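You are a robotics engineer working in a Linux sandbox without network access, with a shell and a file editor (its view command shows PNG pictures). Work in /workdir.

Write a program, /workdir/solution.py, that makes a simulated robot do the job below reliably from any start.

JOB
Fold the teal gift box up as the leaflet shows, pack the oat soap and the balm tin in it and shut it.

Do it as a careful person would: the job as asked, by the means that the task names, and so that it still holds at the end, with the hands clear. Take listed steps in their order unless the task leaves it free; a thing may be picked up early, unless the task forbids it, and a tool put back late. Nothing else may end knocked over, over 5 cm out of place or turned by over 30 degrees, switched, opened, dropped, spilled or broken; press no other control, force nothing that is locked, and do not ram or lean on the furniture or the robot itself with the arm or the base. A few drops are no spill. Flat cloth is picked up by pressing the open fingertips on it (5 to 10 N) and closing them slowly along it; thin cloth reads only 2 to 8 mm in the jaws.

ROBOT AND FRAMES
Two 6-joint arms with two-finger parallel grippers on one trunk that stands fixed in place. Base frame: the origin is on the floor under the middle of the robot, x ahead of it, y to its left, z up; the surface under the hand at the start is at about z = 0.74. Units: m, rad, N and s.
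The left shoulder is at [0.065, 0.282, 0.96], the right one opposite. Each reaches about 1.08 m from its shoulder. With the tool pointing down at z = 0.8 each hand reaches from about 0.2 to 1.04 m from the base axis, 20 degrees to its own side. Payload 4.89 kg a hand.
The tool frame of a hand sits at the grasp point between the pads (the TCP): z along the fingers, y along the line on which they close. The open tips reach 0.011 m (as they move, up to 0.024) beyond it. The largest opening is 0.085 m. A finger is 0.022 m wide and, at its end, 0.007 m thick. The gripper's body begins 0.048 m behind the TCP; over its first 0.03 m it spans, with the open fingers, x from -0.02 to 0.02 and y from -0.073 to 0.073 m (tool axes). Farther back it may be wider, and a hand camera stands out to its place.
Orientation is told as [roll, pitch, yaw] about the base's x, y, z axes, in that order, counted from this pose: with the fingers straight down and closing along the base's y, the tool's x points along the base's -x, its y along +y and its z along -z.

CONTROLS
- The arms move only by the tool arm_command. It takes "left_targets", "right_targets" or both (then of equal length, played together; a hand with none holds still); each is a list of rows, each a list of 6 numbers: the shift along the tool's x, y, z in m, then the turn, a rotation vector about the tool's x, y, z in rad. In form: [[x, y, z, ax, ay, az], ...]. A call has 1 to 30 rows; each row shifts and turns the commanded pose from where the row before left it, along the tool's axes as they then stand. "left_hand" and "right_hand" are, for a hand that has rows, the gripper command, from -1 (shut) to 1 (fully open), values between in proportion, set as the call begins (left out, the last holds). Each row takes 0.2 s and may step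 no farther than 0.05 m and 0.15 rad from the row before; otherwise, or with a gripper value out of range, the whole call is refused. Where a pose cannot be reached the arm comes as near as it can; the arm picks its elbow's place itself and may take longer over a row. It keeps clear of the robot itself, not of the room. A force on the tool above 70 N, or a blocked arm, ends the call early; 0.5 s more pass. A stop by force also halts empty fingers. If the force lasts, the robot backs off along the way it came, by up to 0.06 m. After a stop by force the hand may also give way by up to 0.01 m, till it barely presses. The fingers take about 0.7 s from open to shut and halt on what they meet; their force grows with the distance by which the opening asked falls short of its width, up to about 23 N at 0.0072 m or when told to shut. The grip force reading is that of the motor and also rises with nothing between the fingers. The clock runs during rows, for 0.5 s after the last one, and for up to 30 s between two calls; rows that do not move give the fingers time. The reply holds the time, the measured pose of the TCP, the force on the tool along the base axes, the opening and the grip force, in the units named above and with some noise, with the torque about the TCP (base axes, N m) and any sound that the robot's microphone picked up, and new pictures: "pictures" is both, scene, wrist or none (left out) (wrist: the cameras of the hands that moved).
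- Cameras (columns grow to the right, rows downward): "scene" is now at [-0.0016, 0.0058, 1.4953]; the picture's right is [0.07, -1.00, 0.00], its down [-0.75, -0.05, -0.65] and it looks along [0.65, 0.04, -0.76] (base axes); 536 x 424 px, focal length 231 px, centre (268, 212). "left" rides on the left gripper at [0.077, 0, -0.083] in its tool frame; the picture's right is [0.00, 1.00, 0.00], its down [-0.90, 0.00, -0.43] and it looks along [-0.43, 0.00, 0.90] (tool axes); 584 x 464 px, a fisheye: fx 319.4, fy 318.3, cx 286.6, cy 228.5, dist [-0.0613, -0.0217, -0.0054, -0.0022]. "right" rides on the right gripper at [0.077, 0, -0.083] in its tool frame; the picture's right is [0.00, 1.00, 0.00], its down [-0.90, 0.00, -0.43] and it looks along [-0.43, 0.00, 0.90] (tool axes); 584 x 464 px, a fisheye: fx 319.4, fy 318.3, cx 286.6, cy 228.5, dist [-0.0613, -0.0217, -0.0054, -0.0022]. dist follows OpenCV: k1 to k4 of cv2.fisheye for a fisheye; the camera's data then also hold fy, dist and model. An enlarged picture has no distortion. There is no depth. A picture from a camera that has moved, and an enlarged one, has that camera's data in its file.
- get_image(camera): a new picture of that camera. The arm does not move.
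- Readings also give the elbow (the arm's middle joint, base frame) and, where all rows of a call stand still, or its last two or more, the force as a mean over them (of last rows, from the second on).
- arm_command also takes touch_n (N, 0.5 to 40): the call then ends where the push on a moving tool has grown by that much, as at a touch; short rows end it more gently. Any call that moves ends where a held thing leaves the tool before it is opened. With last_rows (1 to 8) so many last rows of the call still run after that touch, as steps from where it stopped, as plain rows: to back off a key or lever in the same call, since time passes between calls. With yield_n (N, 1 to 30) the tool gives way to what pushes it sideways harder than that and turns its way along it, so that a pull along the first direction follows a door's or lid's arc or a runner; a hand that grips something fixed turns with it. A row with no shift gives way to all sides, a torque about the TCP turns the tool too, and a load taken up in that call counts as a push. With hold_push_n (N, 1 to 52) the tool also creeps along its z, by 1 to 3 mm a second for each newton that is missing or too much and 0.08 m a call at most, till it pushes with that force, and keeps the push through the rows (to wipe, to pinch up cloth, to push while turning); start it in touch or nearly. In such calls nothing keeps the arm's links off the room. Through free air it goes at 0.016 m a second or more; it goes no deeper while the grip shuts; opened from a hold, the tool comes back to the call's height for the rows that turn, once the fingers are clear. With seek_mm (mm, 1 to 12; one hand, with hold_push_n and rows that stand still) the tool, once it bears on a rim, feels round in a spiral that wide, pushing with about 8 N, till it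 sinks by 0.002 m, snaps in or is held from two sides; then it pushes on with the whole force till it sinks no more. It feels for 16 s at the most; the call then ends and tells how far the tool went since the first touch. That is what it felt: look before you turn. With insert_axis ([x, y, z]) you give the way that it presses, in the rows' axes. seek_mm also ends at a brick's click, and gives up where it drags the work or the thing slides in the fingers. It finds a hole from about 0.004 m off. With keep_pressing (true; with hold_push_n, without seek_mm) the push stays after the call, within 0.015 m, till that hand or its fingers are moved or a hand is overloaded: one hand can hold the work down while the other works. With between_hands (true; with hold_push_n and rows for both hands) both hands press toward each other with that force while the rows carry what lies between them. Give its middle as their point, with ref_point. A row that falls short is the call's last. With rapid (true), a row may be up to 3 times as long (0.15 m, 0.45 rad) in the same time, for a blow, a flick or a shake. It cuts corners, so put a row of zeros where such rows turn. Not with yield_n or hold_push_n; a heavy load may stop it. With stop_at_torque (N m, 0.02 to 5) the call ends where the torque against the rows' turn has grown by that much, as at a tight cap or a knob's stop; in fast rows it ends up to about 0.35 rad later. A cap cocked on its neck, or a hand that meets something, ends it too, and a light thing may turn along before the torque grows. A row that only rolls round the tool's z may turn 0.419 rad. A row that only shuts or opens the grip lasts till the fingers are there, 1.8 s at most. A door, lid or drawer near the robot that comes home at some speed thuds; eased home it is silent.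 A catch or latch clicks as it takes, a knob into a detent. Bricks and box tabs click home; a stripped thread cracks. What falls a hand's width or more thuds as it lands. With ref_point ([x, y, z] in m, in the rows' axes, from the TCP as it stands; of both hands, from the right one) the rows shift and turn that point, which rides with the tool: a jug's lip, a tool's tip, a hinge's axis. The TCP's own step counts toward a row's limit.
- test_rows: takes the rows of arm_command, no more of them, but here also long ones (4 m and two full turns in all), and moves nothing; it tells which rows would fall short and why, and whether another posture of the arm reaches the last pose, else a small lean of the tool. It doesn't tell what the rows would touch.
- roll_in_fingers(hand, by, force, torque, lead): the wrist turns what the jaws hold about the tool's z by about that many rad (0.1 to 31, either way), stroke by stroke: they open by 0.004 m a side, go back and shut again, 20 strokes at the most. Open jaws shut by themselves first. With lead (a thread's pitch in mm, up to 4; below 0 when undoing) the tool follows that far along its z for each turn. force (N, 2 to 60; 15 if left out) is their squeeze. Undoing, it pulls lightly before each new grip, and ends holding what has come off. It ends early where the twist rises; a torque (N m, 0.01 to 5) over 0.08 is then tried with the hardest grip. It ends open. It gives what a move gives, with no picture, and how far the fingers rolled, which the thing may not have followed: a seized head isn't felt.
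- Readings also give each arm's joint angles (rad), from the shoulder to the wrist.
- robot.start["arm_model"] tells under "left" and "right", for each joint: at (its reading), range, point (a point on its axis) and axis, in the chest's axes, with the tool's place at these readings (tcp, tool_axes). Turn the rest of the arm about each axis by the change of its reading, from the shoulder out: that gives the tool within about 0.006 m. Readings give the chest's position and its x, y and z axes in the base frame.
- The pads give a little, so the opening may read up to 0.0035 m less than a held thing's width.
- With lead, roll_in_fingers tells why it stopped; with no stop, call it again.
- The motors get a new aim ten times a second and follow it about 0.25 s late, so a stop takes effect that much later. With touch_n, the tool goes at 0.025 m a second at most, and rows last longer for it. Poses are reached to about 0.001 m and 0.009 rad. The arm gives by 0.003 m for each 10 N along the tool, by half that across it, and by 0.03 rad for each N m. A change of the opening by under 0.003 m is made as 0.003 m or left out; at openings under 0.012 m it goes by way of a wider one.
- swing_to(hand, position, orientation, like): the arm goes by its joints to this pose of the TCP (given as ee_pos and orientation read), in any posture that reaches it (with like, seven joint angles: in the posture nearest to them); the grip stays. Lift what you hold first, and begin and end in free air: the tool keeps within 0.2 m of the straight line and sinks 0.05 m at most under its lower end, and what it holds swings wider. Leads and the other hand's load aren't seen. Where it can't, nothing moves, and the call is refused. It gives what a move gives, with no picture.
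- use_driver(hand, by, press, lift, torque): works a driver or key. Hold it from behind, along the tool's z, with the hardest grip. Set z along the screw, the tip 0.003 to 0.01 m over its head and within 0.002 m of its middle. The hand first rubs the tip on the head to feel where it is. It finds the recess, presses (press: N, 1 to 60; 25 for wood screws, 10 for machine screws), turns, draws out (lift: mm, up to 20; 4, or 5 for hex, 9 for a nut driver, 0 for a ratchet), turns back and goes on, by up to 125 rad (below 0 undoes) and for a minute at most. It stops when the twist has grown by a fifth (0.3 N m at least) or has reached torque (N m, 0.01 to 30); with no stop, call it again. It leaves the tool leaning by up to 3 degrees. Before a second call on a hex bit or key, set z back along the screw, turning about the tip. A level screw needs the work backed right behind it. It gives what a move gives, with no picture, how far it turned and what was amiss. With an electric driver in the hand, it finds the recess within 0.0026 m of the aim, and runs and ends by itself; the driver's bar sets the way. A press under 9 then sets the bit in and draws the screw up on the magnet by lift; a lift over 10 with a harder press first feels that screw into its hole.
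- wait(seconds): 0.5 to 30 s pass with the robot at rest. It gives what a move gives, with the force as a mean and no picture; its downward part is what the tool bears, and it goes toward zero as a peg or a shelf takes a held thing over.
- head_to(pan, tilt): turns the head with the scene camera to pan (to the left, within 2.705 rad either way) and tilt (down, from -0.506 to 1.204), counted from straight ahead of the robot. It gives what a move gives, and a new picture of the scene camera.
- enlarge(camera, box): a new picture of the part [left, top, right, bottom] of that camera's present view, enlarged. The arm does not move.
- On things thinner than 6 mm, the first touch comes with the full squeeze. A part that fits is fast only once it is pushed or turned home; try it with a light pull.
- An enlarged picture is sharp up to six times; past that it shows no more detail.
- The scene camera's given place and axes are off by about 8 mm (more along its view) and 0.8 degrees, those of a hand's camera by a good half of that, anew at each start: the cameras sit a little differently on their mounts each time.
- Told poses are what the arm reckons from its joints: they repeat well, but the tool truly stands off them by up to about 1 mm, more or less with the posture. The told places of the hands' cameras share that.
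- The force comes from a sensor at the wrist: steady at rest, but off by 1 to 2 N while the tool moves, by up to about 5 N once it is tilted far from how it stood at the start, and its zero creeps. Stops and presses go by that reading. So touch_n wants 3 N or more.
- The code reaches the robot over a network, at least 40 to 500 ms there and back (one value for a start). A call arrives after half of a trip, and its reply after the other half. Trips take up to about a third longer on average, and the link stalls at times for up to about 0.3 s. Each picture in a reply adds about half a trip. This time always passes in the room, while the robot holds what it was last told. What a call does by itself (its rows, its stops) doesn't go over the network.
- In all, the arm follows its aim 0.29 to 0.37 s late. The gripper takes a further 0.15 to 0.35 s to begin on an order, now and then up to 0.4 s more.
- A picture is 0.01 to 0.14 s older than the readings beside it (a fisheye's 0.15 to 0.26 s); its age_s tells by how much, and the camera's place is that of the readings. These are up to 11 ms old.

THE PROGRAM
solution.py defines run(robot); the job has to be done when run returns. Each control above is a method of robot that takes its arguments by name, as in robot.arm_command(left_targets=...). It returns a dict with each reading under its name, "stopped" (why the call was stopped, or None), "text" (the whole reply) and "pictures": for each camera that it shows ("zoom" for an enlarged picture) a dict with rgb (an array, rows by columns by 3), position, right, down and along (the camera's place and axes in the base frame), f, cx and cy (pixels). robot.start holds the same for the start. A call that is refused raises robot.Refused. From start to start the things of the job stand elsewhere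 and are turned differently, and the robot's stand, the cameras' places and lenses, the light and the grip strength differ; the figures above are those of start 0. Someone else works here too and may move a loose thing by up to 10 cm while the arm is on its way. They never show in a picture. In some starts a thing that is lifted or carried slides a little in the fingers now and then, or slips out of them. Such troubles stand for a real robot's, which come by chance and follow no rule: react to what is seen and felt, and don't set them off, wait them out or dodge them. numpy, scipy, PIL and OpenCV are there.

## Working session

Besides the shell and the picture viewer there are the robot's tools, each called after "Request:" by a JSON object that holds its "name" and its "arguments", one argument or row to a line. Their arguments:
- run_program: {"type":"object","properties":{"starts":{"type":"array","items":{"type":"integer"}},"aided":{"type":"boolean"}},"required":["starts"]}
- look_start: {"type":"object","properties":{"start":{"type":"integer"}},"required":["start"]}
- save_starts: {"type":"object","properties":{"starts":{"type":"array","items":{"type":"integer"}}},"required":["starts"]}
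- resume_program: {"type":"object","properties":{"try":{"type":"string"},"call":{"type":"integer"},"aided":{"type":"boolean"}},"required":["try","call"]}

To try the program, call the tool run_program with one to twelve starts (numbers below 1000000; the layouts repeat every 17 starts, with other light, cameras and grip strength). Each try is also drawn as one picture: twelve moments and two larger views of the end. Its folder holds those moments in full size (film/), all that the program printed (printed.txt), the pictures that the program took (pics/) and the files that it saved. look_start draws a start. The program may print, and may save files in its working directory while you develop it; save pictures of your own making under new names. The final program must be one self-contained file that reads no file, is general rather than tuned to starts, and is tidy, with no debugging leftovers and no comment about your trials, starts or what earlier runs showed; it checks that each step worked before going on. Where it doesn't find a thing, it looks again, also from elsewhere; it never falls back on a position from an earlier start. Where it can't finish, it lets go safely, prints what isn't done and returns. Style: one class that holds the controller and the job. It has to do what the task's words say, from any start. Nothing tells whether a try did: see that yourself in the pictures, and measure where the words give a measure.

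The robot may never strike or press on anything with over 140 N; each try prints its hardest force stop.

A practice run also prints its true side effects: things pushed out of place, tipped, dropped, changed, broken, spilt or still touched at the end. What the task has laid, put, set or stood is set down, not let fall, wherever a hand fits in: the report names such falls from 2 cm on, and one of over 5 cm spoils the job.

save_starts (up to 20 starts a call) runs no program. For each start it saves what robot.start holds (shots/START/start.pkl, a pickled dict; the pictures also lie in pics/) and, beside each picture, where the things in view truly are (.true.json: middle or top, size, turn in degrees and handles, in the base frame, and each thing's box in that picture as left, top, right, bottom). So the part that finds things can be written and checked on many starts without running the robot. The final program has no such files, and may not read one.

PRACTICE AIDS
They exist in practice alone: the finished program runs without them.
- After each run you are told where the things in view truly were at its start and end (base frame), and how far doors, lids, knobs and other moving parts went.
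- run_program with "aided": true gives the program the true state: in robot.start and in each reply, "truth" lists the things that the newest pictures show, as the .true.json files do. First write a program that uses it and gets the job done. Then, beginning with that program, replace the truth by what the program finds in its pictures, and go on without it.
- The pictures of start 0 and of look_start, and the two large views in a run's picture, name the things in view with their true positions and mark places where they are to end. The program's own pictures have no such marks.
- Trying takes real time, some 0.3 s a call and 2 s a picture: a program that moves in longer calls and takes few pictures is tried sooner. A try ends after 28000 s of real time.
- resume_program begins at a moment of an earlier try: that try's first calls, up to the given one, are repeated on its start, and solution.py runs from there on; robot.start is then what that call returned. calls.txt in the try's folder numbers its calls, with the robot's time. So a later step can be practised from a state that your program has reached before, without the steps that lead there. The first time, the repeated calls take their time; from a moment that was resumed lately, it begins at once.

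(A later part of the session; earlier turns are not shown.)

```bash
cd /workdir/dev; sed -n 420,820p main.py
```

```text
                near = cv2.dilate(np.float32(pattern != 0), None, iterations=int(6 / cell))
                scores /= np.sqrt(np.maximum(cv2.matchTemplate(view * view, near, cv2.TM_CCORR) / energy, .25))
                coloured = np.maximum(pattern, 0)
                scores *= np.clip(4 * cv2.matchTemplate(view, coloured, cv2.TM_CCORR) / (coloured ** 2).sum(), 0, 1)
            _, score, _, cell_found = cv2.minMaxLoc(scores)
            if score > best[0]:
                best = score, vec(*(centre + (vec(*cell_found) - slack) * cell), yaw)
        return best

    def placed(self, place, points):
        return points @ turn(Z, place[2]).T + (*place[:2], self.height)

    def panel_corners(self, place):
        return [self.placed(place, np.c_[outline, np.zeros(len(outline))] @ rotation.T + shift)
                for (*_, outline), rotation, shift in zip(PANELS.values(), *panel_frames(self.folds))]

    def search_box(self, shot, centre, reach, yaws):
        """The place where the box's silhouette covers most teal, and the share that it covers."""
        return self.best_match(shot, 'box', CARD, centre, reach, 4, yaws,
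                               lambda place: [(1, corners) for corners in self.panel_corners(place)])

    def outline(self, shot, samples):
        """Where these samples lie, on the face toward the camera; also their panels' axes."""
        rotations, shifts = panel_frames(self.folds)
        axes = (turn(Z, self.box[2]) @ rotations)[SAMPLE_PANEL[samples]]
        points = np.einsum('nij,nj->ni', axes, SAMPLE_POINT[samples])
        points += self.placed(self.box, shifts)[SAMPLE_PANEL[samples]]
        facing = np.sign(((shot['eye'] - points) * axes[:, :, 2]).sum(1, keepdims=True))
        return points + axes[:, :, 2] * facing * CARD / 2, axes

    def visible_samples(self, shot):
        """The samples on cut edges and folded creases that no other panel hides."""
        angles = vec(*self.folds.values())
        samples = np.flatnonzero((SAMPLE_CREASE < 0) | (angles[SAMPLE_CREASE] > 25))
        rotations, shifts = panel_frames(self.folds)
        origin, yaw = self.placed(self.box, 0 * Z), turn(Z, self.box[2])
        points = ((self.outline(shot, samples)[0] - origin) @ yaw - shifts[:, None]) @ rotations
        rays = ((shot['eye'] - origin) @ yaw - shifts[:, None]) @ rotations - points
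        rays /= np.linalg.norm(rays, axis=2, keepdims=True)
        distance = -points[..., 2] / (rays[..., 2] + 1e-9)
        hits = (points + rays * distance[..., None])[..., :2]
        inside = (hits @ BORDERS[..., :2].transpose(0, 2, 1) < BORDERS[:, None, :, 2] + 1).all(2)
        return samples[~(inside & (distance > 4)).any(0)]

    def find_edges(self, shot, reach):
        """Seeks the end of the teal across the outline; returns samples, pixels, normals and offsets."""
        samples = self.visible_samples(shot)
        points, axes = self.outline(shot, samples)
        out = np.einsum('nij,nj->ni', axes, SAMPLE_OUT[samples])
        pixels = self.project(shot, points)
        normals = (self.project(shot, points + np.cross(axes[:, :, 2], out)) - pixels)[:, ::-1] * (1, -1)
        normals *= np.sign((normals * (self.project(shot, points + out) - pixels)).sum(1, keepdims=True))
        normals /= np.linalg.norm(normals, axis=1, keepdims=True) + 1e-9
        steps = np.arange(-reach - 2, reach + 2.1, .5)
        grid = pixels[:, None] + steps[:, None] * normals[:, None]
        teal, red, shade = cv2.split(cv2.remap(shot['edges'], grid.astype(np.float32), None, cv2.INTER_LINEAR))
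        rise = (red[:, 6:-2] - red[:, 2:-6]) / 20
        change = np.abs(shade[:, 6:-2] - shade[:, 2:-6]) / .15
        lasting = np.abs(shade[:, 8:] - shade[:, :-8]) > .25
        strength = np.where(teal[:, 7:-1] < .07, rise, change * lasting * (teal[:, 8:] > .1)) * (teal[:, :-8] > .1)
        peaks = (strength > 1) & (strength >= np.roll(strength, 1, 1)) & (strength >= np.roll(strength, -1, 1))
        peaks[:, [0, -1]] = False
        distances = np.where(peaks, np.abs(steps[4:-4]), np.inf)
        offsets = np.where(peaks.any(1), steps[4:-4][distances.argmin(1)], np.nan)
        return samples, pixels + offsets[:, None] * normals, normals, offsets

    def agreement(self, shot, reach=3):
        """How much of the modelled outline the picture bears out, less how much it does not."""
        offsets = self.find_edges(shot, reach)[3]
        return np.nansum(1 - np.abs(offsets) / reach) - .3 * len(offsets)

    def adjust(self, shots, reaches, cameras=()):
        """Fits the box's place, its folded creases and the named cameras' errors to the pictures."""
        creases = [name for name, angle in self.folds.items() if angle]
        spread = np.r_[[30] * 3, [6] * len(creases), [6, 6, 6, .6, .6, .6] * len(cameras)]
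        state = np.concatenate([self.box, [self.folds[name] for name in creases],
                                *(self.camera_error[name] for name in cameras)])
        expected = np.r_[state[:3 + len(creases)], np.zeros(6 * len(cameras))]

        def adopt(values):
            self.box = values[:3].copy()
            self.folds.update(zip(creases, values[3:]))
            self.camera_error.update(zip(cameras, values[3 + len(creases):].reshape(-1, 6)))

        def misfit(values):
            adopt(values)
            gaps = [((self.project(shot, self.outline(shot, samples)[0]) - pixels) * normals).sum(1)
                    for shot, (samples, pixels, normals) in zip(shots, matches)]
            return np.concatenate([np.tanh(np.concatenate(gaps) / softness) * softness, (values - expected) / spread])

        for reach in reaches:
            softness = reach / 2.5
            matches = []
            for shot in shots:
                *found, offsets = self.find_edges(shot, reach)
                matches.append([column[np.isfinite(offsets)] for column in found])
            state = least_squares(misfit, state, x_scale=spread, ftol=1e-3, max_nfev=8).x
            adopt(state)

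    def cover(self, shot):
        """The teal area, less the bare table, within the model's silhouette."""
        mask = np.zeros(shot['box'].shape, np.uint8)
        for corners in self.panel_corners(self.box):
            cv2.fillConvexPoly(mask, cv2.convexHull(np.int32(self.project(shot, corners) * 16)), 1, shift=4)
        distance = (self.placed(self.box, 0 * Z) - shot['eye']) @ shot['axes'][:, 2]
        return cv2.sumElems(shot['box'] * mask)[0] * (distance / shot['f']) ** 2

    def fitness(self, shot, reach=3):
        return self.agreement(shot, reach) + self.cover(shot) / 20

    def scan(self, shot, crease):
        """Sets a crease to the angle that the picture bears out best."""
        def fitness_at(angle):
            self.folds[crease] = angle
            return self.fitness(shot, 6)

        best = max(np.arange(0, 112, 2.0), key=fitness_at)
        self.folds[crease] = best if best > 8 else 0.0

    def box_view(self):
        points = np.vstack(self.panel_corners(self.box))
        return self.scene_view(np.vstack([points + 35 * way for way in (X, -X, Y, -Y)]))

    def survey(self, *creases):
        """Measures the box's place and folds; the named creases may be far from what is expected."""
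        expected = dict(self.folds)
        for reach, swing in ((40, 12), (200, 45), (400, 180)):
            shot = self.box_view() if reach < 100 else self.table_view()
            cover, place = self.search_box(shot, self.box[:2], reach, self.box[2] + np.arange(-swing, swing + 1, 3))
            starts = [self.box, place]
            if reach > 100:
                self.box = place
                shot = self.box_view()
                starts = [self.search_box(shot, place[:2], 40, place[2] + np.arange(-6, 7, 2))[1]]
            fits = []
            for start, guess in product(starts, (90.0, 0.0, 45.0)[:max(len(creases), 1)]):
                self.box, self.folds = start, {**expected, **dict.fromkeys(creases, guess)}
                for crease in creases:
                    self.scan(shot, crease)
                self.adjust([shot], (8, 4, 3))
                fits.append((self.fitness(shot), self.box, self.folds))
            _, self.box, self.folds = max(fits, key=lambda fit: fit[0])
            if self.agreement(shot) > 20:
                return
            self.folds = dict(expected)
        raise Unfinished('the box is not to be seen')

    def table_view(self):
        return self.scene_view(self.placed(self.table, np.array([(x, y, 0) for x in (-520, 520) for y in (0, 550)])))

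    def item_drawing(self, item, place):
        """The item as solids, valued as they show in its colour layer."""
        def block(length, *levels):
            return self.placed(place, np.array([(x * length / 2, y * ITEM_WIDTH[SOAP] / 2, z)
                                                for x in (1, -1) for y in (1, -1) for z in levels]))

        if item == SOAP:
            return [(.13, block(SOAP_LENGTH, 0, ITEM_HEIGHT)), (-.16, block(LABEL_LENGTH, 0, ITEM_HEIGHT))]
        rim = np.array([(*cos_sin(angle), 0) for angle in range(0, 360, 20)]) * ITEM_WIDTH[TIN] / 2
        return [(.12, self.placed(place, np.vstack([rim, rim + Z * ITEM_HEIGHT])))]

    def spot(self, item, shot, centre, reach, least=.5):
        """Seeks an item round a point of the table; notes its place and tells whether it was seen."""
        def match(centre, reach, cell, yaws):
            return self.best_match(shot, item, ITEM_HEIGHT, centre, reach, cell, yaws if item == SOAP else [0],
                                   lambda place: self.item_drawing(item, place))

        place = match(centre, reach, 3, np.arange(0, 180, 12))[1]
        score, place = match(place[:2], 12, 1, place[2] + np.arange(-10, 11, 2))
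        if score > least:
            self.items[item] = place
        return score > least

    def seek(self, item):
        """Looks for an item with each hand held over its half of the table, from one place after another."""
        for x, depth in ((330, 200), (170, 170), (430, 110)):
            for side in (LEFT, RIGHT):
                self.move(side, (vec(x, depth, 290), tool(-90)), frame=self.table, width=85)
                seen = self.spot(item, self.hand_view(side), within(self.table, vec(side * x, depth, 0))[:2], 250)
                self.park(side)
                if seen:
                    return
        raise Unfinished(f'the {item} is not to be seen')

    def check_still(self):
        """Makes sure, with a hand about to come down on the box, that it has not been moved."""
        shot = self.box_view()
        covers = [self.search_box(shot, self.box[:2], reach, [self.box[2]])[0] for reach in (4, 120)]
        if covers[1] > covers[0] + .04:
            raise Trouble('the box has moved')

    # Getting ready

    def feel_table(self):
        """Finds the table's near edge and its height with a fingertip of each hand."""
        ahead = vec(0, 0, -90)
        start, touches, heights = 390, [], []
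        for side in (LEFT, RIGHT):
            def feel(*points, **options):
                poses = [at_tip((380, depth, level), tool(-90)) for depth, level in points]
                return self.move(side, *poses, frame=ahead, width=0, **options)

            feel((start, 150), (start, 15))
            while feel((start, -10), touch_n=4, step=3):
                feel((start, 15), (start - 50, 15))
                start -= 50
            if not feel((800, -10), touch_n=4, step=3):
                raise Unfinished('there is no table ahead')
            touches.append(self.measured(side)[0][:2] + (11, 0))
            depth = touches[-1][0]
            feel((depth - 25, -10), (depth - 25, 20), (depth + 16, 20), (depth + 16, 8))
            feel((depth + 16, -10), touch_n=4, step=1.5)
            heights.append(self.measured(side)[0][2] - tip_reach(0))
            feel((depth + 16, 170))
            start = depth - 50
        across = touches[1] - touches[0]
        self.table = vec(*np.mean(touches, 0), np.degrees(np.arctan2(across[1], across[0])))
        self.height = np.mean(heights)

    def look_round(self):
        self.scene = self.call('head_to', pan=0, tilt=.87)['pictures']['scene']
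        self.feel_table()
        for side in HAND:
            self.park(side)

    def calibrate(self):
        """Finds the flat blank and fits, from views of it, how the three cameras truly sit."""
        known = dict(self.camera_error)
        for _ in range(3):
            shots = []
            for side in HAND:
                for x, y, camera in ((90, 60, -90), (60, 130, 10)):
                    self.move(side, (vec(x, y, 170), tool(camera)), frame=self.table, width=85)
                    shots.append(self.hand_view(side))
                self.park(side)
            self.box = self.search_box(self.table_view(), within(self.table, vec(0, 200, 0))[:2], 400, range(0, 360, 5))[1]
            scene = self.box_view()
            as_seen = self.search_box(scene, self.box[:2], 40, self.box[2] + np.arange(-6, 7))[1]
            self.box = self.search_box(shots[0], as_seen[:2], 60, as_seen[2] + np.arange(-4, 5))[1]
            self.adjust(shots, (24, 16, 8, 4), ('left', 'right'))
            shift = vec(*(self.box - as_seen)[:2], 0) @ scene['axes']
            self.camera_error['scene'] = self.camera_error['scene'] + np.r_[shift, 0, 0, 0]
            self.adjust(shots + [scene], (16, 10, 5, 3), tuple(self.camera_error))
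            if self.agreement(scene) > 50 and min(map(self.agreement, shots)) > -60:
                return
            self.camera_error = dict(known)
        raise Unfinished('the cameras do not agree on where the blank is')

    # The soap and the tin

    def item_grip(self, item, place, side):
        """The pose, in the table frame, in which a hand holds the item at this place."""
        x, y, yaw = relative(self.table, place)
        camera = wrap(side * yaw + 90, 180) - 90 if item == SOAP else -90
        return at_tip((side * x, y, 7), tool(camera, 15, camera), ITEM_WIDTH[item])

    def holds(self, side, item):
        return abs(self.opening(side) - ITEM_WIDTH[item] + 1) < 3.5

    def take(self, item, in_box=False):
        """Grips an item, having looked at it from close by; returns the hand's side and its pose."""
        wide, floor = (ITEM_WIDTH[item] + 14, CARD) if in_box else (82, 0)
        for _ in range(6):
            if item not in self.items:
                self.seek(item)
            expected = self.items.pop(item)
            side = RIGHT if relative(self.table, expected)[0] > 0 else LEFT
            self.park(-side)
            self.move(side, shifted(self.item_grip(item, expected, side), z=90), frame=self.table, width=82)
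            if not self.spot(item, self.hand_view(side), expected[:2], 130):
                self.park(side)
            elif np.linalg.norm(self.items[item][:2] - expected[:2]) < 25:
                pose = shifted(self.item_grip(item, self.items.pop(item), side), z=floor)
                self.move(side, shifted(pose, z=80 if in_box else 40), frame=self.table, width=wide)
                if not self.move(side, pose, frame=self.table, touch_n=8):
                    self.grip(side, ITEM_WIDTH[item] - 8)
                    if self.holds(side, item):
                        self.carrying = side
                        return side, pose
                self.grip(side, wide)
                self.move(side, shifted(pose, z=90), frame=self.table)
                self.park(side)
        raise Trouble(f'the {item} could not be gripped')

    def blank_route(self):
        """The way of the blank's centre to where it can turn freely, in the table frame."""
        x, y, _ = relative(self.table, within(self.box, BALANCE))
        return [vec(x, y), vec(x, 105), vec(0, 105)]

    def is_aside(self, point):
        return abs(point[0]) > 355 and gap_to_path(point, self.blank_route()) > BLANK_RADIUS + 60

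    def set_aside(self, item):
        """Moves an item out of the room that the blank and the hands need."""
        for _ in range(4):
            if item not in self.items:
                self.seek(item)
            if self.is_aside(relative(self.table, self.items[item])[:2]):
                return
            try:
                side, pose = self.take(item)
                now = pose[0][:2] * (side, 1)
                others = [relative(self.table, place)[:2] for place in self.items.values()]
                spots = [vec(side * x, y) for x in range(380, 501, 20) for y in range(80, 241, 20)]
                spots = [spot for spot in spots if self.is_aside(spot - (side * 20, 0))
                         and all(np.linalg.norm(spot - other) > 130 for other in others)]
                spot = min(spots or [vec(side * 500, 200)], key=lambda spot: np.linalg.norm(spot - now))
                there = shifted(pose, *((spot - now) * (side, 1)))
                self.move(side, shifted(pose, z=9), shifted(there, z=9), frame=self.table, step=20)
                self.move(side, there, frame=self.table, touch_n=4)
                self.carrying = None
                self.grip(side, 75)
                self.move(side, shifted(there, z=90), frame=self.table)
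                self.spot(item, self.hand_view(side), within(self.table, vec(*spot, 0))[:2], 130)
                self.park(side)
            except Trouble as trouble:
                self.recover(trouble)
        raise Unfinished(f'the {item} is in the way')

    # Holding and moving the box

    def press_down(self, poses, depth, width=0):
        """Brings fingertips down on the card at these poses, listed by side, and presses by a depth."""
        def at_height(height):
            return {side: [shifted(self.to_base(side, pose, self.box), z=height)] for side, pose in poses.items()}

        self.drive(at_height(100), width=width)
        self.settle(*poses)
        self.check_still()
        self.drive(at_height(8), step=30)
        self.drive(at_height(-depth), step=4)

    def lift_off(self, *sides):
        self.drive({side: [shifted(self.aim[side], z=12)] for side in sides}, step=6)
        self.drive({side: [shifted(self.aim[side], z=130), self.rest(side)] for side in sides})
        self.parked.update(sides)

    def places_toward(self, goal, share=1.0):
        """Close-set places by which the box goes this share of the way to a goal in the table frame."""
        centre = within(self.box, BALANCE)
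        change = within(within(self.table, goal), BALANCE) - centre
        change = vec(*change[:2], wrap(change[2])) * share
        count = int(max(np.linalg.norm(change[:2]) / 9, abs(change[2]) / 3)) + 1
        return [within(centre + change * part, -BALANCE) for part in np.linspace(0, 1, count + 1)]

    def is_at(self, goal, gap, twist):
        x, y, yaw = relative(within(self.table, goal), self.box)
        return np.hypot(x, y) < gap and abs(yaw) < twist

    def press_tracks(self, places):
        """For each hand the track of a spot on the blank, the two as far apart as table and reach allow."""
        tracks = {side: [] for side in HAND}
        for spot in PRESS_SPOTS:
            track = np.array([within(place, vec(*spot))[:2] for place in places])
            for side in HAND:
                if (min(relative(self.table, vec(*point, 0))[1] for point in track) > 30
                        and np.linalg.norm(track - vec(*ARM_BASE) * (1, side), axis=1).max() < ARM_REACH):
                    tracks[side].append(track)
        pairs = [(min(left[:, 1] - right[:, 1]), {LEFT: left, RIGHT: right})
                 for left in tracks[LEFT] for right in tracks[RIGHT]]
        return max(pairs, key=lambda pair: pair[0], default=(0, None))

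    def drag(self, goal):
        """One stroke of both hands that slides the flat blank toward a goal; it turns only where it has room."""
        x, depth, yaw = relative(self.table, within(self.box, BALANCE))
        if depth > 140:
            goal = within(vec(x, 110, yaw), -BALANCE)
        for share in (1.15, .9, .7, .5, .3, .15):
            places = self.places_toward(goal, share)
            spread, tracks = self.press_tracks(places)
            if spread > 150 and len(places) < 24:
                break
        else:
            raise Unfinished('the blank is out of reach')
        axes = turn(Z, self.table[2]) @ tool(-90, 15, -90)
        paths = {side: [at_tip((*point, self.height + CARD + 3), axes) for point in track]
                 for side, track in tracks.items()}
        self.press_down({side: self.to_frame(side, path[0], self.box) for side, path in paths.items()}, 6)
        self.drive({side: [shifted(pose, z=-6) for pose in path[1:]] for side, path in paths.items()})
        self.box = places[int(.85 * (len(places) - 1))]
        self.lift_off(*HAND)

    def bring(self, goal, gap, twist):
        if not self.is_at(goal, gap, twist):
            self.attempt('moving the blank', lambda: self.drag(goal), lambda: self.is_at(goal, gap, twist), tries=10)

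    @staticmethod
    def on_front_wall(level=0, x=45, height=5.5):
        lean = turn(X, 2)
        return at_tip(vec(x, -54, level) + lean @ Z * height, lean @ tool(0, 15, 0), CARD)

    def pinch_front_wall(self, side, goal=WORK_PLACE, press=6, **where):
        """Takes the front wall between the fingers, carries the box to its place and presses it down."""
        pose = self.on_front_wall(**where)
        self.approach(side, shifted(pose, 70, -25, 175), shifted(pose, z=85), width=40)
        self.check_still()
        self.move(side, pose, step=20)
        self.pinching = side
        self.grip(side, 0)
        if not 1 < self.opening(side) < 6:
            raise Trouble('the front wall is not between the fingers')
```

```bash
cd /workdir/dev; sed -n 820,1207p main.py
```

```text
            raise Trouble('the front wall is not between the fingers')
        if not self.is_at(goal, 12, 3):
            self.move(side, shifted(pose, z=3), step=3)
            places = self.places_toward(goal)
            self.go(side, [self.to_base(side, shifted(pose, z=3), place) for place in places])
            self.box = places[-1]
        self.move(side, shifted(pose, z=-press), step=3)

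    def free_front_wall(self, side):
        pose = self.to_frame(side, self.measured(side), self.box)
        self.move(side, pose)
        self.pinching = None
        self.grip(side, 24)
        self.park(side, shifted(pose, z=85), shifted(pose, 70, -25, 175))

    def carry(self, side, goal):
        def act():
            self.pinch_front_wall(side, goal, press=0)
            self.free_front_wall(side)

        if not self.is_at(goal, 16, 4):
            self.attempt('moving the box', act, lambda: self.is_at(goal, 16, 4))

    # Folding

    def lift_back_wall(self, side):
        """With the lid's wing over the table's edge, lifts it from below so that the back wall's crease gives."""
        def under_wing(angle, lean):
            return at_pad(on_wall(100, 54, Y, 145, angle), turn(Y, np.interp(angle, (5, 50), (2, 15))) @ tool(0, lean, 90), 85, Y)

        self.press_down({-side: at_tip((30, 18, CARD + 4), tool(-90, 22, -50))}, 7)
        arc = [under_wing(*stage) for stage in ((-8, 42), (5, 38), (20, 32), (35, 28), (50, 24), (65, 20), (80, 18), (92, 18))]
        self.approach(side, shifted(arc[0], y=70, z=110), shifted(arc[0], y=70, z=-2), width=85)
        self.move(side, *arc, step=20)
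        self.wait(3)
        self.move(side, *arc[-2:1:-1], step=30)
        self.park(side, shifted(arc[2], 60, -15), shifted(arc[2], 60, -15, 120))
        self.lift_off(-side)
        self.folds['back wall'] = 46

    def fold_front_wall(self, side):
        """Lifts the front wall where it overhangs and presses it far over, so that it springs back to upright."""
        def pushing(point, lean):
            return at_pad(point, tool(180, lean, -90), 14, Y)

        self.press_down({-side: at_tip((-25, 28, CARD + 2), tool(0, 15, 90))}, 8)
        arc = [pushing(on_wall(x, -54, -Y, radius, angle), lean) for angle, x, radius, lean in (
            (0, -76, 48, 40), (20, -76, 48, 40), (40, -70, 48, 38), (60, -58, 47, 35), (80, -46, 46, 30),
            (100, -34, 46, 30), (120, -25, 46, 30), (135, -25, 46, 30), (151, -25, 46, 30))]
        self.approach(side, pushing((-80, -145, 110), 40), pushing((-80, -145, -18), 40), width=0)
        self.move(side, pushing((-76, -102, -18), 40), *arc, step=20)
        self.wait(12)
        self.move(side, *arc[-2:2:-1], step=25)
        self.park(side, shifted(arc[3], y=-40, z=80))
        self.lift_off(-side)
        self.folds['front wall'] = 85

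    @staticmethod
    def behind_wall(angle, x=100, radius=143):
        """The shut fingers push the back wall at this angle, by the lid's wing unless told otherwise."""
        c, s = cos_sin(angle)
        axes = tool(0, np.interp(angle, (128, 157), (20, 12)), np.interp(angle, (45, 110, 128), (0, 35, 55)))
        return touching(on_wall(x, 54, Y, radius, angle), axes, vec(0, s, -c))

    def reach_behind_wing(self, side, pose):
        self.approach(side, shifted(pose, 110, -40, 60), shifted(pose, 80, 12), shifted(pose, y=12), width=0)

    def fold_back_wall(self):
        """Swings the back wall over by the lid's wing, then slides down to the wall itself and presses it far over."""
        self.press_down({LEFT: at_tip((185, 0, CARD + 2), tool(0, 10, 0), 80)}, 9, 80)
        over = [self.behind_wall(angle) for angle in np.linspace(self.folds['back wall'] - 12, 128, 9)]
        press = [self.behind_wall(128, 60, 105)] + [self.behind_wall(angle, 20, 50) for angle in (128, 142, 157)]
        back = [press[2], self.behind_wall(135, 60, 105)] + [self.behind_wall(angle) for angle in (130, 115, 100, 88, 76)]
        self.reach_behind_wing(RIGHT, over[0])
        self.move(RIGHT, *over, *press, step=18)
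        self.wait(11)
        self.move(RIGHT, *back, step=18)
        self.park(RIGHT, shifted(back[-1], 90, 10))
        self.lift_off(LEFT)
        self.folds['back wall'] = 86

    @staticmethod
    def sweep(crease_x, radius, crease_y, level, wall, final):
        """Poses that swing an ear or a wing inward about its upright crease, well past square.

        `wall` is 1 at the back and -1 at the front; `crease_y` and `level` are functions of the angle.
        """
        poses = []
        for angle in (-25, 0, 20, 40, 60, 80, 100, 116, 132, final):
            c, s = cos_sin(angle)
            bearing = np.interp(angle, (0, 90, 145), (40, -30, -75))
            lean = np.interp(angle, (30, 90, 145), (46, 34, 26))
            axes = tool(bearing, lean, bearing) if wall > 0 else tool(-20, 8, 0)
            normal = vec(s, wall * c, 0)
            point = vec(crease_x + radius * c, wall * (crease_y(angle) - radius * s), level(angle))
            poses.append(touching(point + normal * CARD / 2, axes, normal, level(angle)))
        return poses

    def swing_in(self, side, poses, *way_in):
        self.approach(side, *(shifted(poses[0], *offset) for offset in way_in), width=0)
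        self.move(side, *poses, step=20)
        self.wait(10)
        self.move(side, *poses[-2:3:-1], drawn_back(poses[4], 70))

    def fold_ears(self, side):
        back, front = (f'{HAND[side]} {wall} ear' for wall in ('back', 'front'))
        self.pinch_front_wall(-side)
        if self.folds[back] < EAR_FOLDED:
            poses = self.sweep(90, 38, lambda _: 55, lambda angle: np.interp(angle, (0, 100, 146), (9, 11, 8)), 1, 146)
            self.swing_in(side, poses, (90, 0, 90), (45, 0, 20))
            self.folds[back] = 85
        if self.folds[front] < EAR_FOLDED:
            self.swing_in(side, self.sweep(90, 38, lambda _: 56.5, lambda _: 33, -1, 146), (70, 0, 90), (0, 0, 60))
            self.folds[front] = 85
        self.park(side)
        self.free_front_wall(-side)

    def nudge_back_wall(self, side):
        """Pushes the back wall a little past upright, so that it comes to rest square."""
        arc = [self.behind_wall(angle) for angle in (74, 84, 94, 104)]
        self.reach_behind_wing(side, arc[0])
        self.move(side, *arc, step=12)
        self.move(side, *arc[-2::-1], step=8)
        self.move(side, shifted(arc[0], 110, 10))

    def roll_side(self, side):
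        """Raises a side wall over the ears, rolls its inner wall down and presses the tabs into their slots."""
        def axes(lean):
            return tool(-90, lean, 0)

        def inner_finger(point, lean, width=0):
            """The back of the finger that is nearer to the box is at the point."""
            return at_pad(point + axes(lean)[:, 1] * np.sign(axes(lean)[0, 1]) * 7, axes(lean), width, -X)

        def raising(angle, radius, lean, width=0):
            return inner_finger(on_wall(93.3, -3, X, radius, angle), lean, width)

        def outer_finger(level, lean, width=50, x=95.3):
            return at_pad((x, -3, level), axes(lean), width, X)

        def astride(lean, width, level=9):
            return at_pad((95.3, -3, level + 38), axes(lean), width, X, depth=38)

        hand = HAND[side]
        self.clicks = 0
        self.pinch_front_wall(-side)
        if not any(self.folds[f'{other} outer wall'] > 70 for other in HAND.values()):
            self.nudge_back_wall(side)
        rolling = [outer_finger(*stage) for stage in ((56, 46), (54, 38), (51, 30), (48, 20), (43, 12), (38, 5), (32, 2))]
        if self.folds[f'{hand} outer wall'] > 70:
            self.approach(side, outer_finger(110, 2), width=50)
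            self.move(side, rolling[-1], step=15)
        elif self.folds[f'{hand} wall top'] + self.folds[f'{hand} inner wall'] > 40:
            self.approach(side, outer_finger(110, 55, x=230), outer_finger(35, 55, x=200), width=50)
            self.move(side, outer_finger(32, 55, x=150), outer_finger(42, 52, x=125), outer_finger(48, 48, x=108),
                      outer_finger(50, 44), *rolling[2:], step=15)
        else:
            self.approach(side, inner_finger(vec(250, -3, 110), 40), inner_finger(vec(250, -3, 12), 40), width=0)
            (point, grip), tilt, pivot = self.on_front_wall(), turn(Y, 6), X * 93
            self.move(-side, (pivot + tilt @ (point - pivot) + 3 * Z, tilt @ grip), step=4)
            self.move(side, inner_finger(vec(210, -3, 12), 40), step=15)
            self.move(-side, self.on_front_wall(), self.on_front_wall(-6), step=3)
            self.move(side, *(raising(*stage) for stage in ((15, 116, 40), (30, 114, 42), (45, 113, 46), (60, 112, 50))), step=25)
            self.move(side, *[raising(60, 112, 50, 50)] * 3, raising(75, 110, 50, 50), raising(90, 110, 50, 50), width=50, step=15)
            over = [inner_finger(on_wall(91.8, -3, X, 45, angle) + 63 * Z, 50, 50) for angle in (105, 120)]
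            self.move(side, *over, *rolling, step=15)
        self.move(side, *[astride(0, 44, 30)] * 2, astride(-4, 42, 22), astride(-8, 42, 10), width=42, step=8)
        self.move(side, astride(-8, 36), astride(-8, 32), astride(-8, 30), width=30)
        self.move(side, astride(-8, 24), astride(-4, 15), astride(0, 12), astride(3, 10), astride(3, 10),
                  astride(0, 10, 5), astride(-4, 10, 3), astride(-8, 10, 2), width=0)
        self.grip(side, 30)
        above = at_tip((90, -3, 82), axes(0))
        self.move(side, shifted(self.here(side), z=80))
        self.approach(side, *[above] * 3, width=0)
        self.move(side, shifted(above, z=-20), step=4)
        self.park(side, above, shifted(above, x=100, z=60))
        self.free_front_wall(-side)
        self.folds.update({f'{hand} outer wall': 90, f'{hand} wall top': 82, f'{hand} inner wall': 97})

    # Packing and shutting

    def packed_place(self, item):
        """Where the item lies in the box, in the box frame, or None."""
        if self.spot(item, self.box_view(), self.box[:2], 80, least=.3):
            place = relative(self.box, self.items[item])
            if abs(place[0]) < 80 and abs(place[1]) < 50:
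                return place
        return None

    def is_packed(self, item):
        """Whether the item lies in the box, clear of where the flap, the wings and the next item go."""
        place = self.packed_place(item)
        if place is None:
            return False
        x, y, yaw = place
        if item == SOAP:
            return 28 < abs(x) < 54 and y > -4 and abs(wrap(yaw - 90, 180)) < 25
        return abs(x) < 54 and y > -18

    def pack(self, item):
        """Sets an item down in the box: the first toward its hand's side, the second in the room left."""
        def holding(x, y, level, lean=0):
            width = ITEM_WIDTH[item]
            return at_tip((x, y, level + width / 2 * abs(cos_sin(lean)[1])), turn(Y, lean) @ tool(-90, 15, -90), width)

        in_box = self.packed_place(item) is not None
        side, pose = self.take(item, in_box)
        x, lean, final_x, final_lean = (18, 0, 42, -18) if item == SOAP else (25, -6, 27, -6)
        half = 1 if item == SOAP else -side * np.sign(relative(self.box, self.items[SOAP])[0])
        self.move(side, shifted(pose, z=9), frame=self.table, step=20)
        over_wall = [holding(170, -30, 84), holding(half * x, -10, 84), holding(half * x, 6, 55, half * lean)]
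        if not in_box:
            self.approach(side, holding(210, -30, 16))
            self.check_still()
        self.move(side, *([] if in_box else over_wall), holding(half * x, 6, 24, half * lean), step=30)
        self.move(side, holding(half * x, 6, 9.5, half * lean), touch_n=4)
        self.carrying = None
        self.grip(side, ITEM_WIDTH[item] + 6)
        self.move(side, holding(half * x, 6, 9.5, half * lean), step=5)
        pushed = holding(half * (final_x + 2), 6, 9.5, half * final_lean)
        self.move(side, pushed, step=6, spin=4.5)
        self.move(side, drawn_back(shifted(pushed, x=half), 40), holding(half * x, -22, 110), step=25)
        self.park(side, holding(200, -50, 130))

    def fold_wing(self, side):
        self.pinch_front_wall(-side, x=25, height=28)
        poses = self.sweep(82, 41, lambda angle: np.interp(angle, (-25, 0, 20, 90, 150), (54, 53, 48, 53, 57)),
                           lambda _: 104, 1, 152)
        self.swing_in(side, poses, (90, -60, 50), (70, 0, 20))
        self.park(side)
        self.free_front_wall(-side)
        self.folds[f'{HAND[side]} wing'] = 88

    def crease_flap(self):
        """Pinches the tuck flap and bends it forward, while the other hand holds a side wall down."""
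        def pinch(lid, flap):
            axes = turn(X, lid + flap) @ tool(0)
            return at_tip(flap_crease(0, lid) - axes[:, 2] * 12, axes, CARD)

        self.press_down({LEFT: at_pad((91, -36, 66.5), tool(-90, 38, 0), 30, -X)}, 4, 30)
        upright = pinch(1, max(self.folds['flap'] - 1, 0))
        self.approach(RIGHT, shifted(upright, 150, -30, 80), drawn_back(upright, 70), width=40)
        self.move(RIGHT, upright, step=20)
        self.grip(RIGHT, 0)
        if not 1 < self.opening(RIGHT) < 6:
            raise Trouble('the flap is not between the fingers')
        self.move(RIGHT, *(pinch(1 - 6 * share, 81 * share) for share in np.linspace(.1, 1, 10) if 81 * share > self.folds['flap']))
        self.wait(8)
        self.move(RIGHT, *(pinch(0, flap) for flap in (72, 64, 56, 50)))
        self.grip(RIGHT, 30)
        clear = drawn_back(pinch(0, 50), 65)
        self.park(RIGHT, clear, shifted(clear, x=160))
        self.lift_off(LEFT)
        self.folds['flap'] = 46

    def shut_lid(self):
        """Takes lid and flap in the open jaws, steers the flap in behind the front wall and presses the lid home."""
        x, width = -25, 44

        def axes(lean):
            return turn(X, lean) @ tool(0)

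        def on_flap(flap, radius):
            point = flap_crease(x, 0) + turn(X, flap) @ vec(0, CARD / 2, radius)
            return at_pad(point + turn(X, -5) @ Y * 7 * (flap < 85), axes(-5), width, -Y)

        def over_corner(lid, flap, lean):
            top, across = turn(X, lid) @ Y, turn(X, lean) @ Y
            _, face, along = turn(X, lid + flap).T
            radius = (CARD / 2 - top @ (CARD / 2 * face + width * across)) / (top @ along)
            return at_pad(flap_crease(x, lid) + CARD / 2 * face + radius * along, axes(lean), width, -Y)

        def on_lid(lid, lean):
            point = flap_crease(x, lid) + turn(X, lid) @ vec(0, CARD / 2, -40)
            return at_pad(point - turn(X, lean) @ Y * 7 * (lid - lean > 90), axes(lean), width, Y)

        backstop = touching((45, 55.5, 38), tool(-80, 58, 22), Y)
        behind = shifted(backstop, y=25)
        self.approach(LEFT, shifted(behind, 130, -20, 70), shifted(behind, 90, 0, 20), width=0)
        self.check_still()
        self.move(LEFT, behind)
        self.move(LEFT, backstop, step=8)
        poses = [on_flap(*stage) for stage in ((45, 47), (70, 42), (85, 41))]
        poses += [over_corner(*stage) for stage in (
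            (0, 100, -5), (10, 104, -5), (20, 107, -3), (30, 110, 2), (40, 114, 10), (50, 118, 19), (58, 118, 27), (65, 118, 34))]
        poses += [on_lid(*stage) for stage in ((66, 20), (68, 8), (71, -3), (76, -10))]
        self.approach(RIGHT, shifted(poses[0], 170, -20, 50), shifted(poses[0], 0, -10, 45), shifted(poses[0], z=15), width=width)
        self.move(RIGHT, *poses, step=12)
        self.move(RIGHT, on_lid(83, -10), on_lid(90, -10), shifted(on_lid(90, -10), z=-3), step=6)
        self.lid_home = self.measured(RIGHT)[0][2] - self.aim[RIGHT][0][2] < 4
        self.move(LEFT, behind)
        self.park(LEFT, drawn_back(behind, 120))
        self.lift_off(RIGHT)
        self.wait(5)
        self.folds.update({'lid': 90, 'flap': 90})

    # The job

    def recover(self, trouble):
        print(f'Trying again: {trouble}')
        self.withdraw()

    def attempt(self, what, act, done, *creases, tries=4):
        """Repeats a step till the pictures show that it is done; the named creases are measured afresh."""
        for _ in range(tries):
            try:
                act()
            except Trouble as trouble:
                self.recover(trouble)
            self.survey(*creases)
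            if done():
                return
        raise Unfinished(f'{what} failed')

    def fold(self, act, least):
        """Repeats a step till each of the creases stands at its least angle."""
        self.attempt('folding the ' + ' and '.join(least), act,
                     lambda: all(self.folds[crease] >= angle for crease, angle in least.items()), *least)

    def get_ready(self):
        self.look_round()
        self.calibrate()
        for item in ITEM_WIDTH:
            self.set_aside(item)
        self.survey()
        side = RIGHT if relative(self.table, self.box)[2] < 0 else LEFT
        self.bring(vec(-side * BALANCE[1], 110, -side * 90), 35, 10)
        self.calibrate()

    def raise_walls(self):
        side = RIGHT if relative(self.table, self.box)[2] < 0 else LEFT
        overhanging = vec(-side * BALANCE[1], 46, -side * 90)

        def fold_front_wall():
            self.bring(overhanging, 12, 3)
            self.fold_front_wall(-side)

        def lift_back_wall():
            self.carry(side, overhanging)
            self.lift_back_wall(side)

        def fold_back_wall():
            self.carry(side, WORK_PLACE)
            self.fold_back_wall()

        self.fold(fold_front_wall, {'front wall': 78})
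        self.fold(lift_back_wall, {'back wall': 25})
        self.fold(fold_back_wall, {'back wall': 78})

    def fold_all_ears(self):
        for side, hand in HAND.items():
            self.fold(lambda: self.fold_ears(side), {f'{hand} back ear': EAR_FOLDED, f'{hand} front ear': EAR_FOLDED})

    def roll_sides(self):
        for side in (LEFT, RIGHT):
            creases = [f'{HAND[side]} {name}' for name in ('outer wall', 'wall top', 'inner wall')]
            self.attempt(f'locking the {HAND[side]} wall', lambda: self.roll_side(side),
                         lambda: self.clicks and self.folds[creases[0]] > 80, *creases)

    def pack_items(self):
        for item in ITEM_WIDTH:
            self.attempt(f'packing the {item}', lambda: self.pack(item), lambda: self.is_packed(item))

    def shut_box(self):
        for side, hand in HAND.items():
            self.fold(lambda: self.fold_wing(side), {f'{hand} wing': 76})
        self.fold(self.crease_flap, {'flap': 30})
        self.attempt('shutting the lid', self.shut_lid, lambda: self.lid_home and self.folds['lid'] > 85, 'lid')

    def run(self):
        steps = [('finding the things', self.get_ready), ('the front and back walls', self.raise_walls),
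                 ('the ears', self.fold_all_ears), ('the side walls', self.roll_sides),
                 ('packing', self.pack_items), ('shutting the lid', self.shut_box)]
        try:
            while steps:
                steps[0][1]()
                steps.pop(0)
            print('The box is folded, packed and shut.')
        except (Trouble, Unfinished, self.robot.Refused) as why:
            print(f'Stopped, as {why}. Not done: ' + ', '.join(name for name, _ in steps) + '.')
            try:
                self.withdraw()
            except (Trouble, self.robot.Refused) as trouble:
                print(f'The hands are not clear: {trouble}')


def run(robot):
    GiftBoxJob(robot).run()
```

```bash
cd /workdir/dev; cat mk.py; cat ed.py; ls ../; ls ../tries 2>/dev/null | tail -20
```

```text
"""mk.py 'code' [run call]: main + wrapper + a run() whose body is the code (j = job); 'final' copies main.py"""
import sys,glob,json
main=open('/workdir/dev/main.py').read()
if sys.argv[1]=='final': open('/workdir/solution.py','w').write(main); sys.exit()
pre=''
if len(sys.argv)>2:
    run=glob.glob(f'/workdir/runs/{sys.argv[2]}*')[0]
    S=[d['after'] for d in map(json.loads,open(run+'/data.jsonl')) if d['kind']=='survey']
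    st=[d for d in S if d['n']==int(sys.argv[3])][-1]
    pre=f"    robot.start.setdefault('pictures', {{}}).setdefault('scene', None)\n    for k in ('left_ee_pos', 'right_ee_pos', 'left_orientation', 'right_orientation'): robot.start.setdefault(k, [0, 0, 0])\n    robot.start.setdefault('clock', 0)\n    j = Dev(robot); j.restore({st!r})\n"
else: pre='    j = Dev(robot)\n'
open('/workdir/solution.py','w').write(main+open('/workdir/dev/wrap.py').read()+'\n\ndef run(robot):\n    import traceback\n    try: body(robot)\n    except Exception: print(traceback.format_exc(limit=-2))\n\ndef body(robot):\n'+pre+''.join('    '+l+'\n' for l in sys.argv[1].split('\n')))
def edit(*pairs, path='/workdir/dev/main.py'):
    s=open(path).read()
    for a,b in zip(pairs[::2],pairs[1::2]):
        assert s.count(a)==1,(s.count(a),a[:80])
        s=s.replace(a,b)
    open(path,'w').write(s)
def method(name,text,path='/workdir/dev/main.py'):
    import re
    s=open(path).read()
    m=re.search(r'(    @staticmethod\n)?    def '+name+r'\(.*?\n(?=\n    (def |@|# )|\n\ndef )',s,re.S); assert m,name
    s=s[:m.start()]+(text.strip('\n')+'\n' if text else '')+s[m.end()+(0 if text else 1):]
    open(path,'w').write(s)
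dev
pics
runs
s.png
shots
solution.py
start0
```

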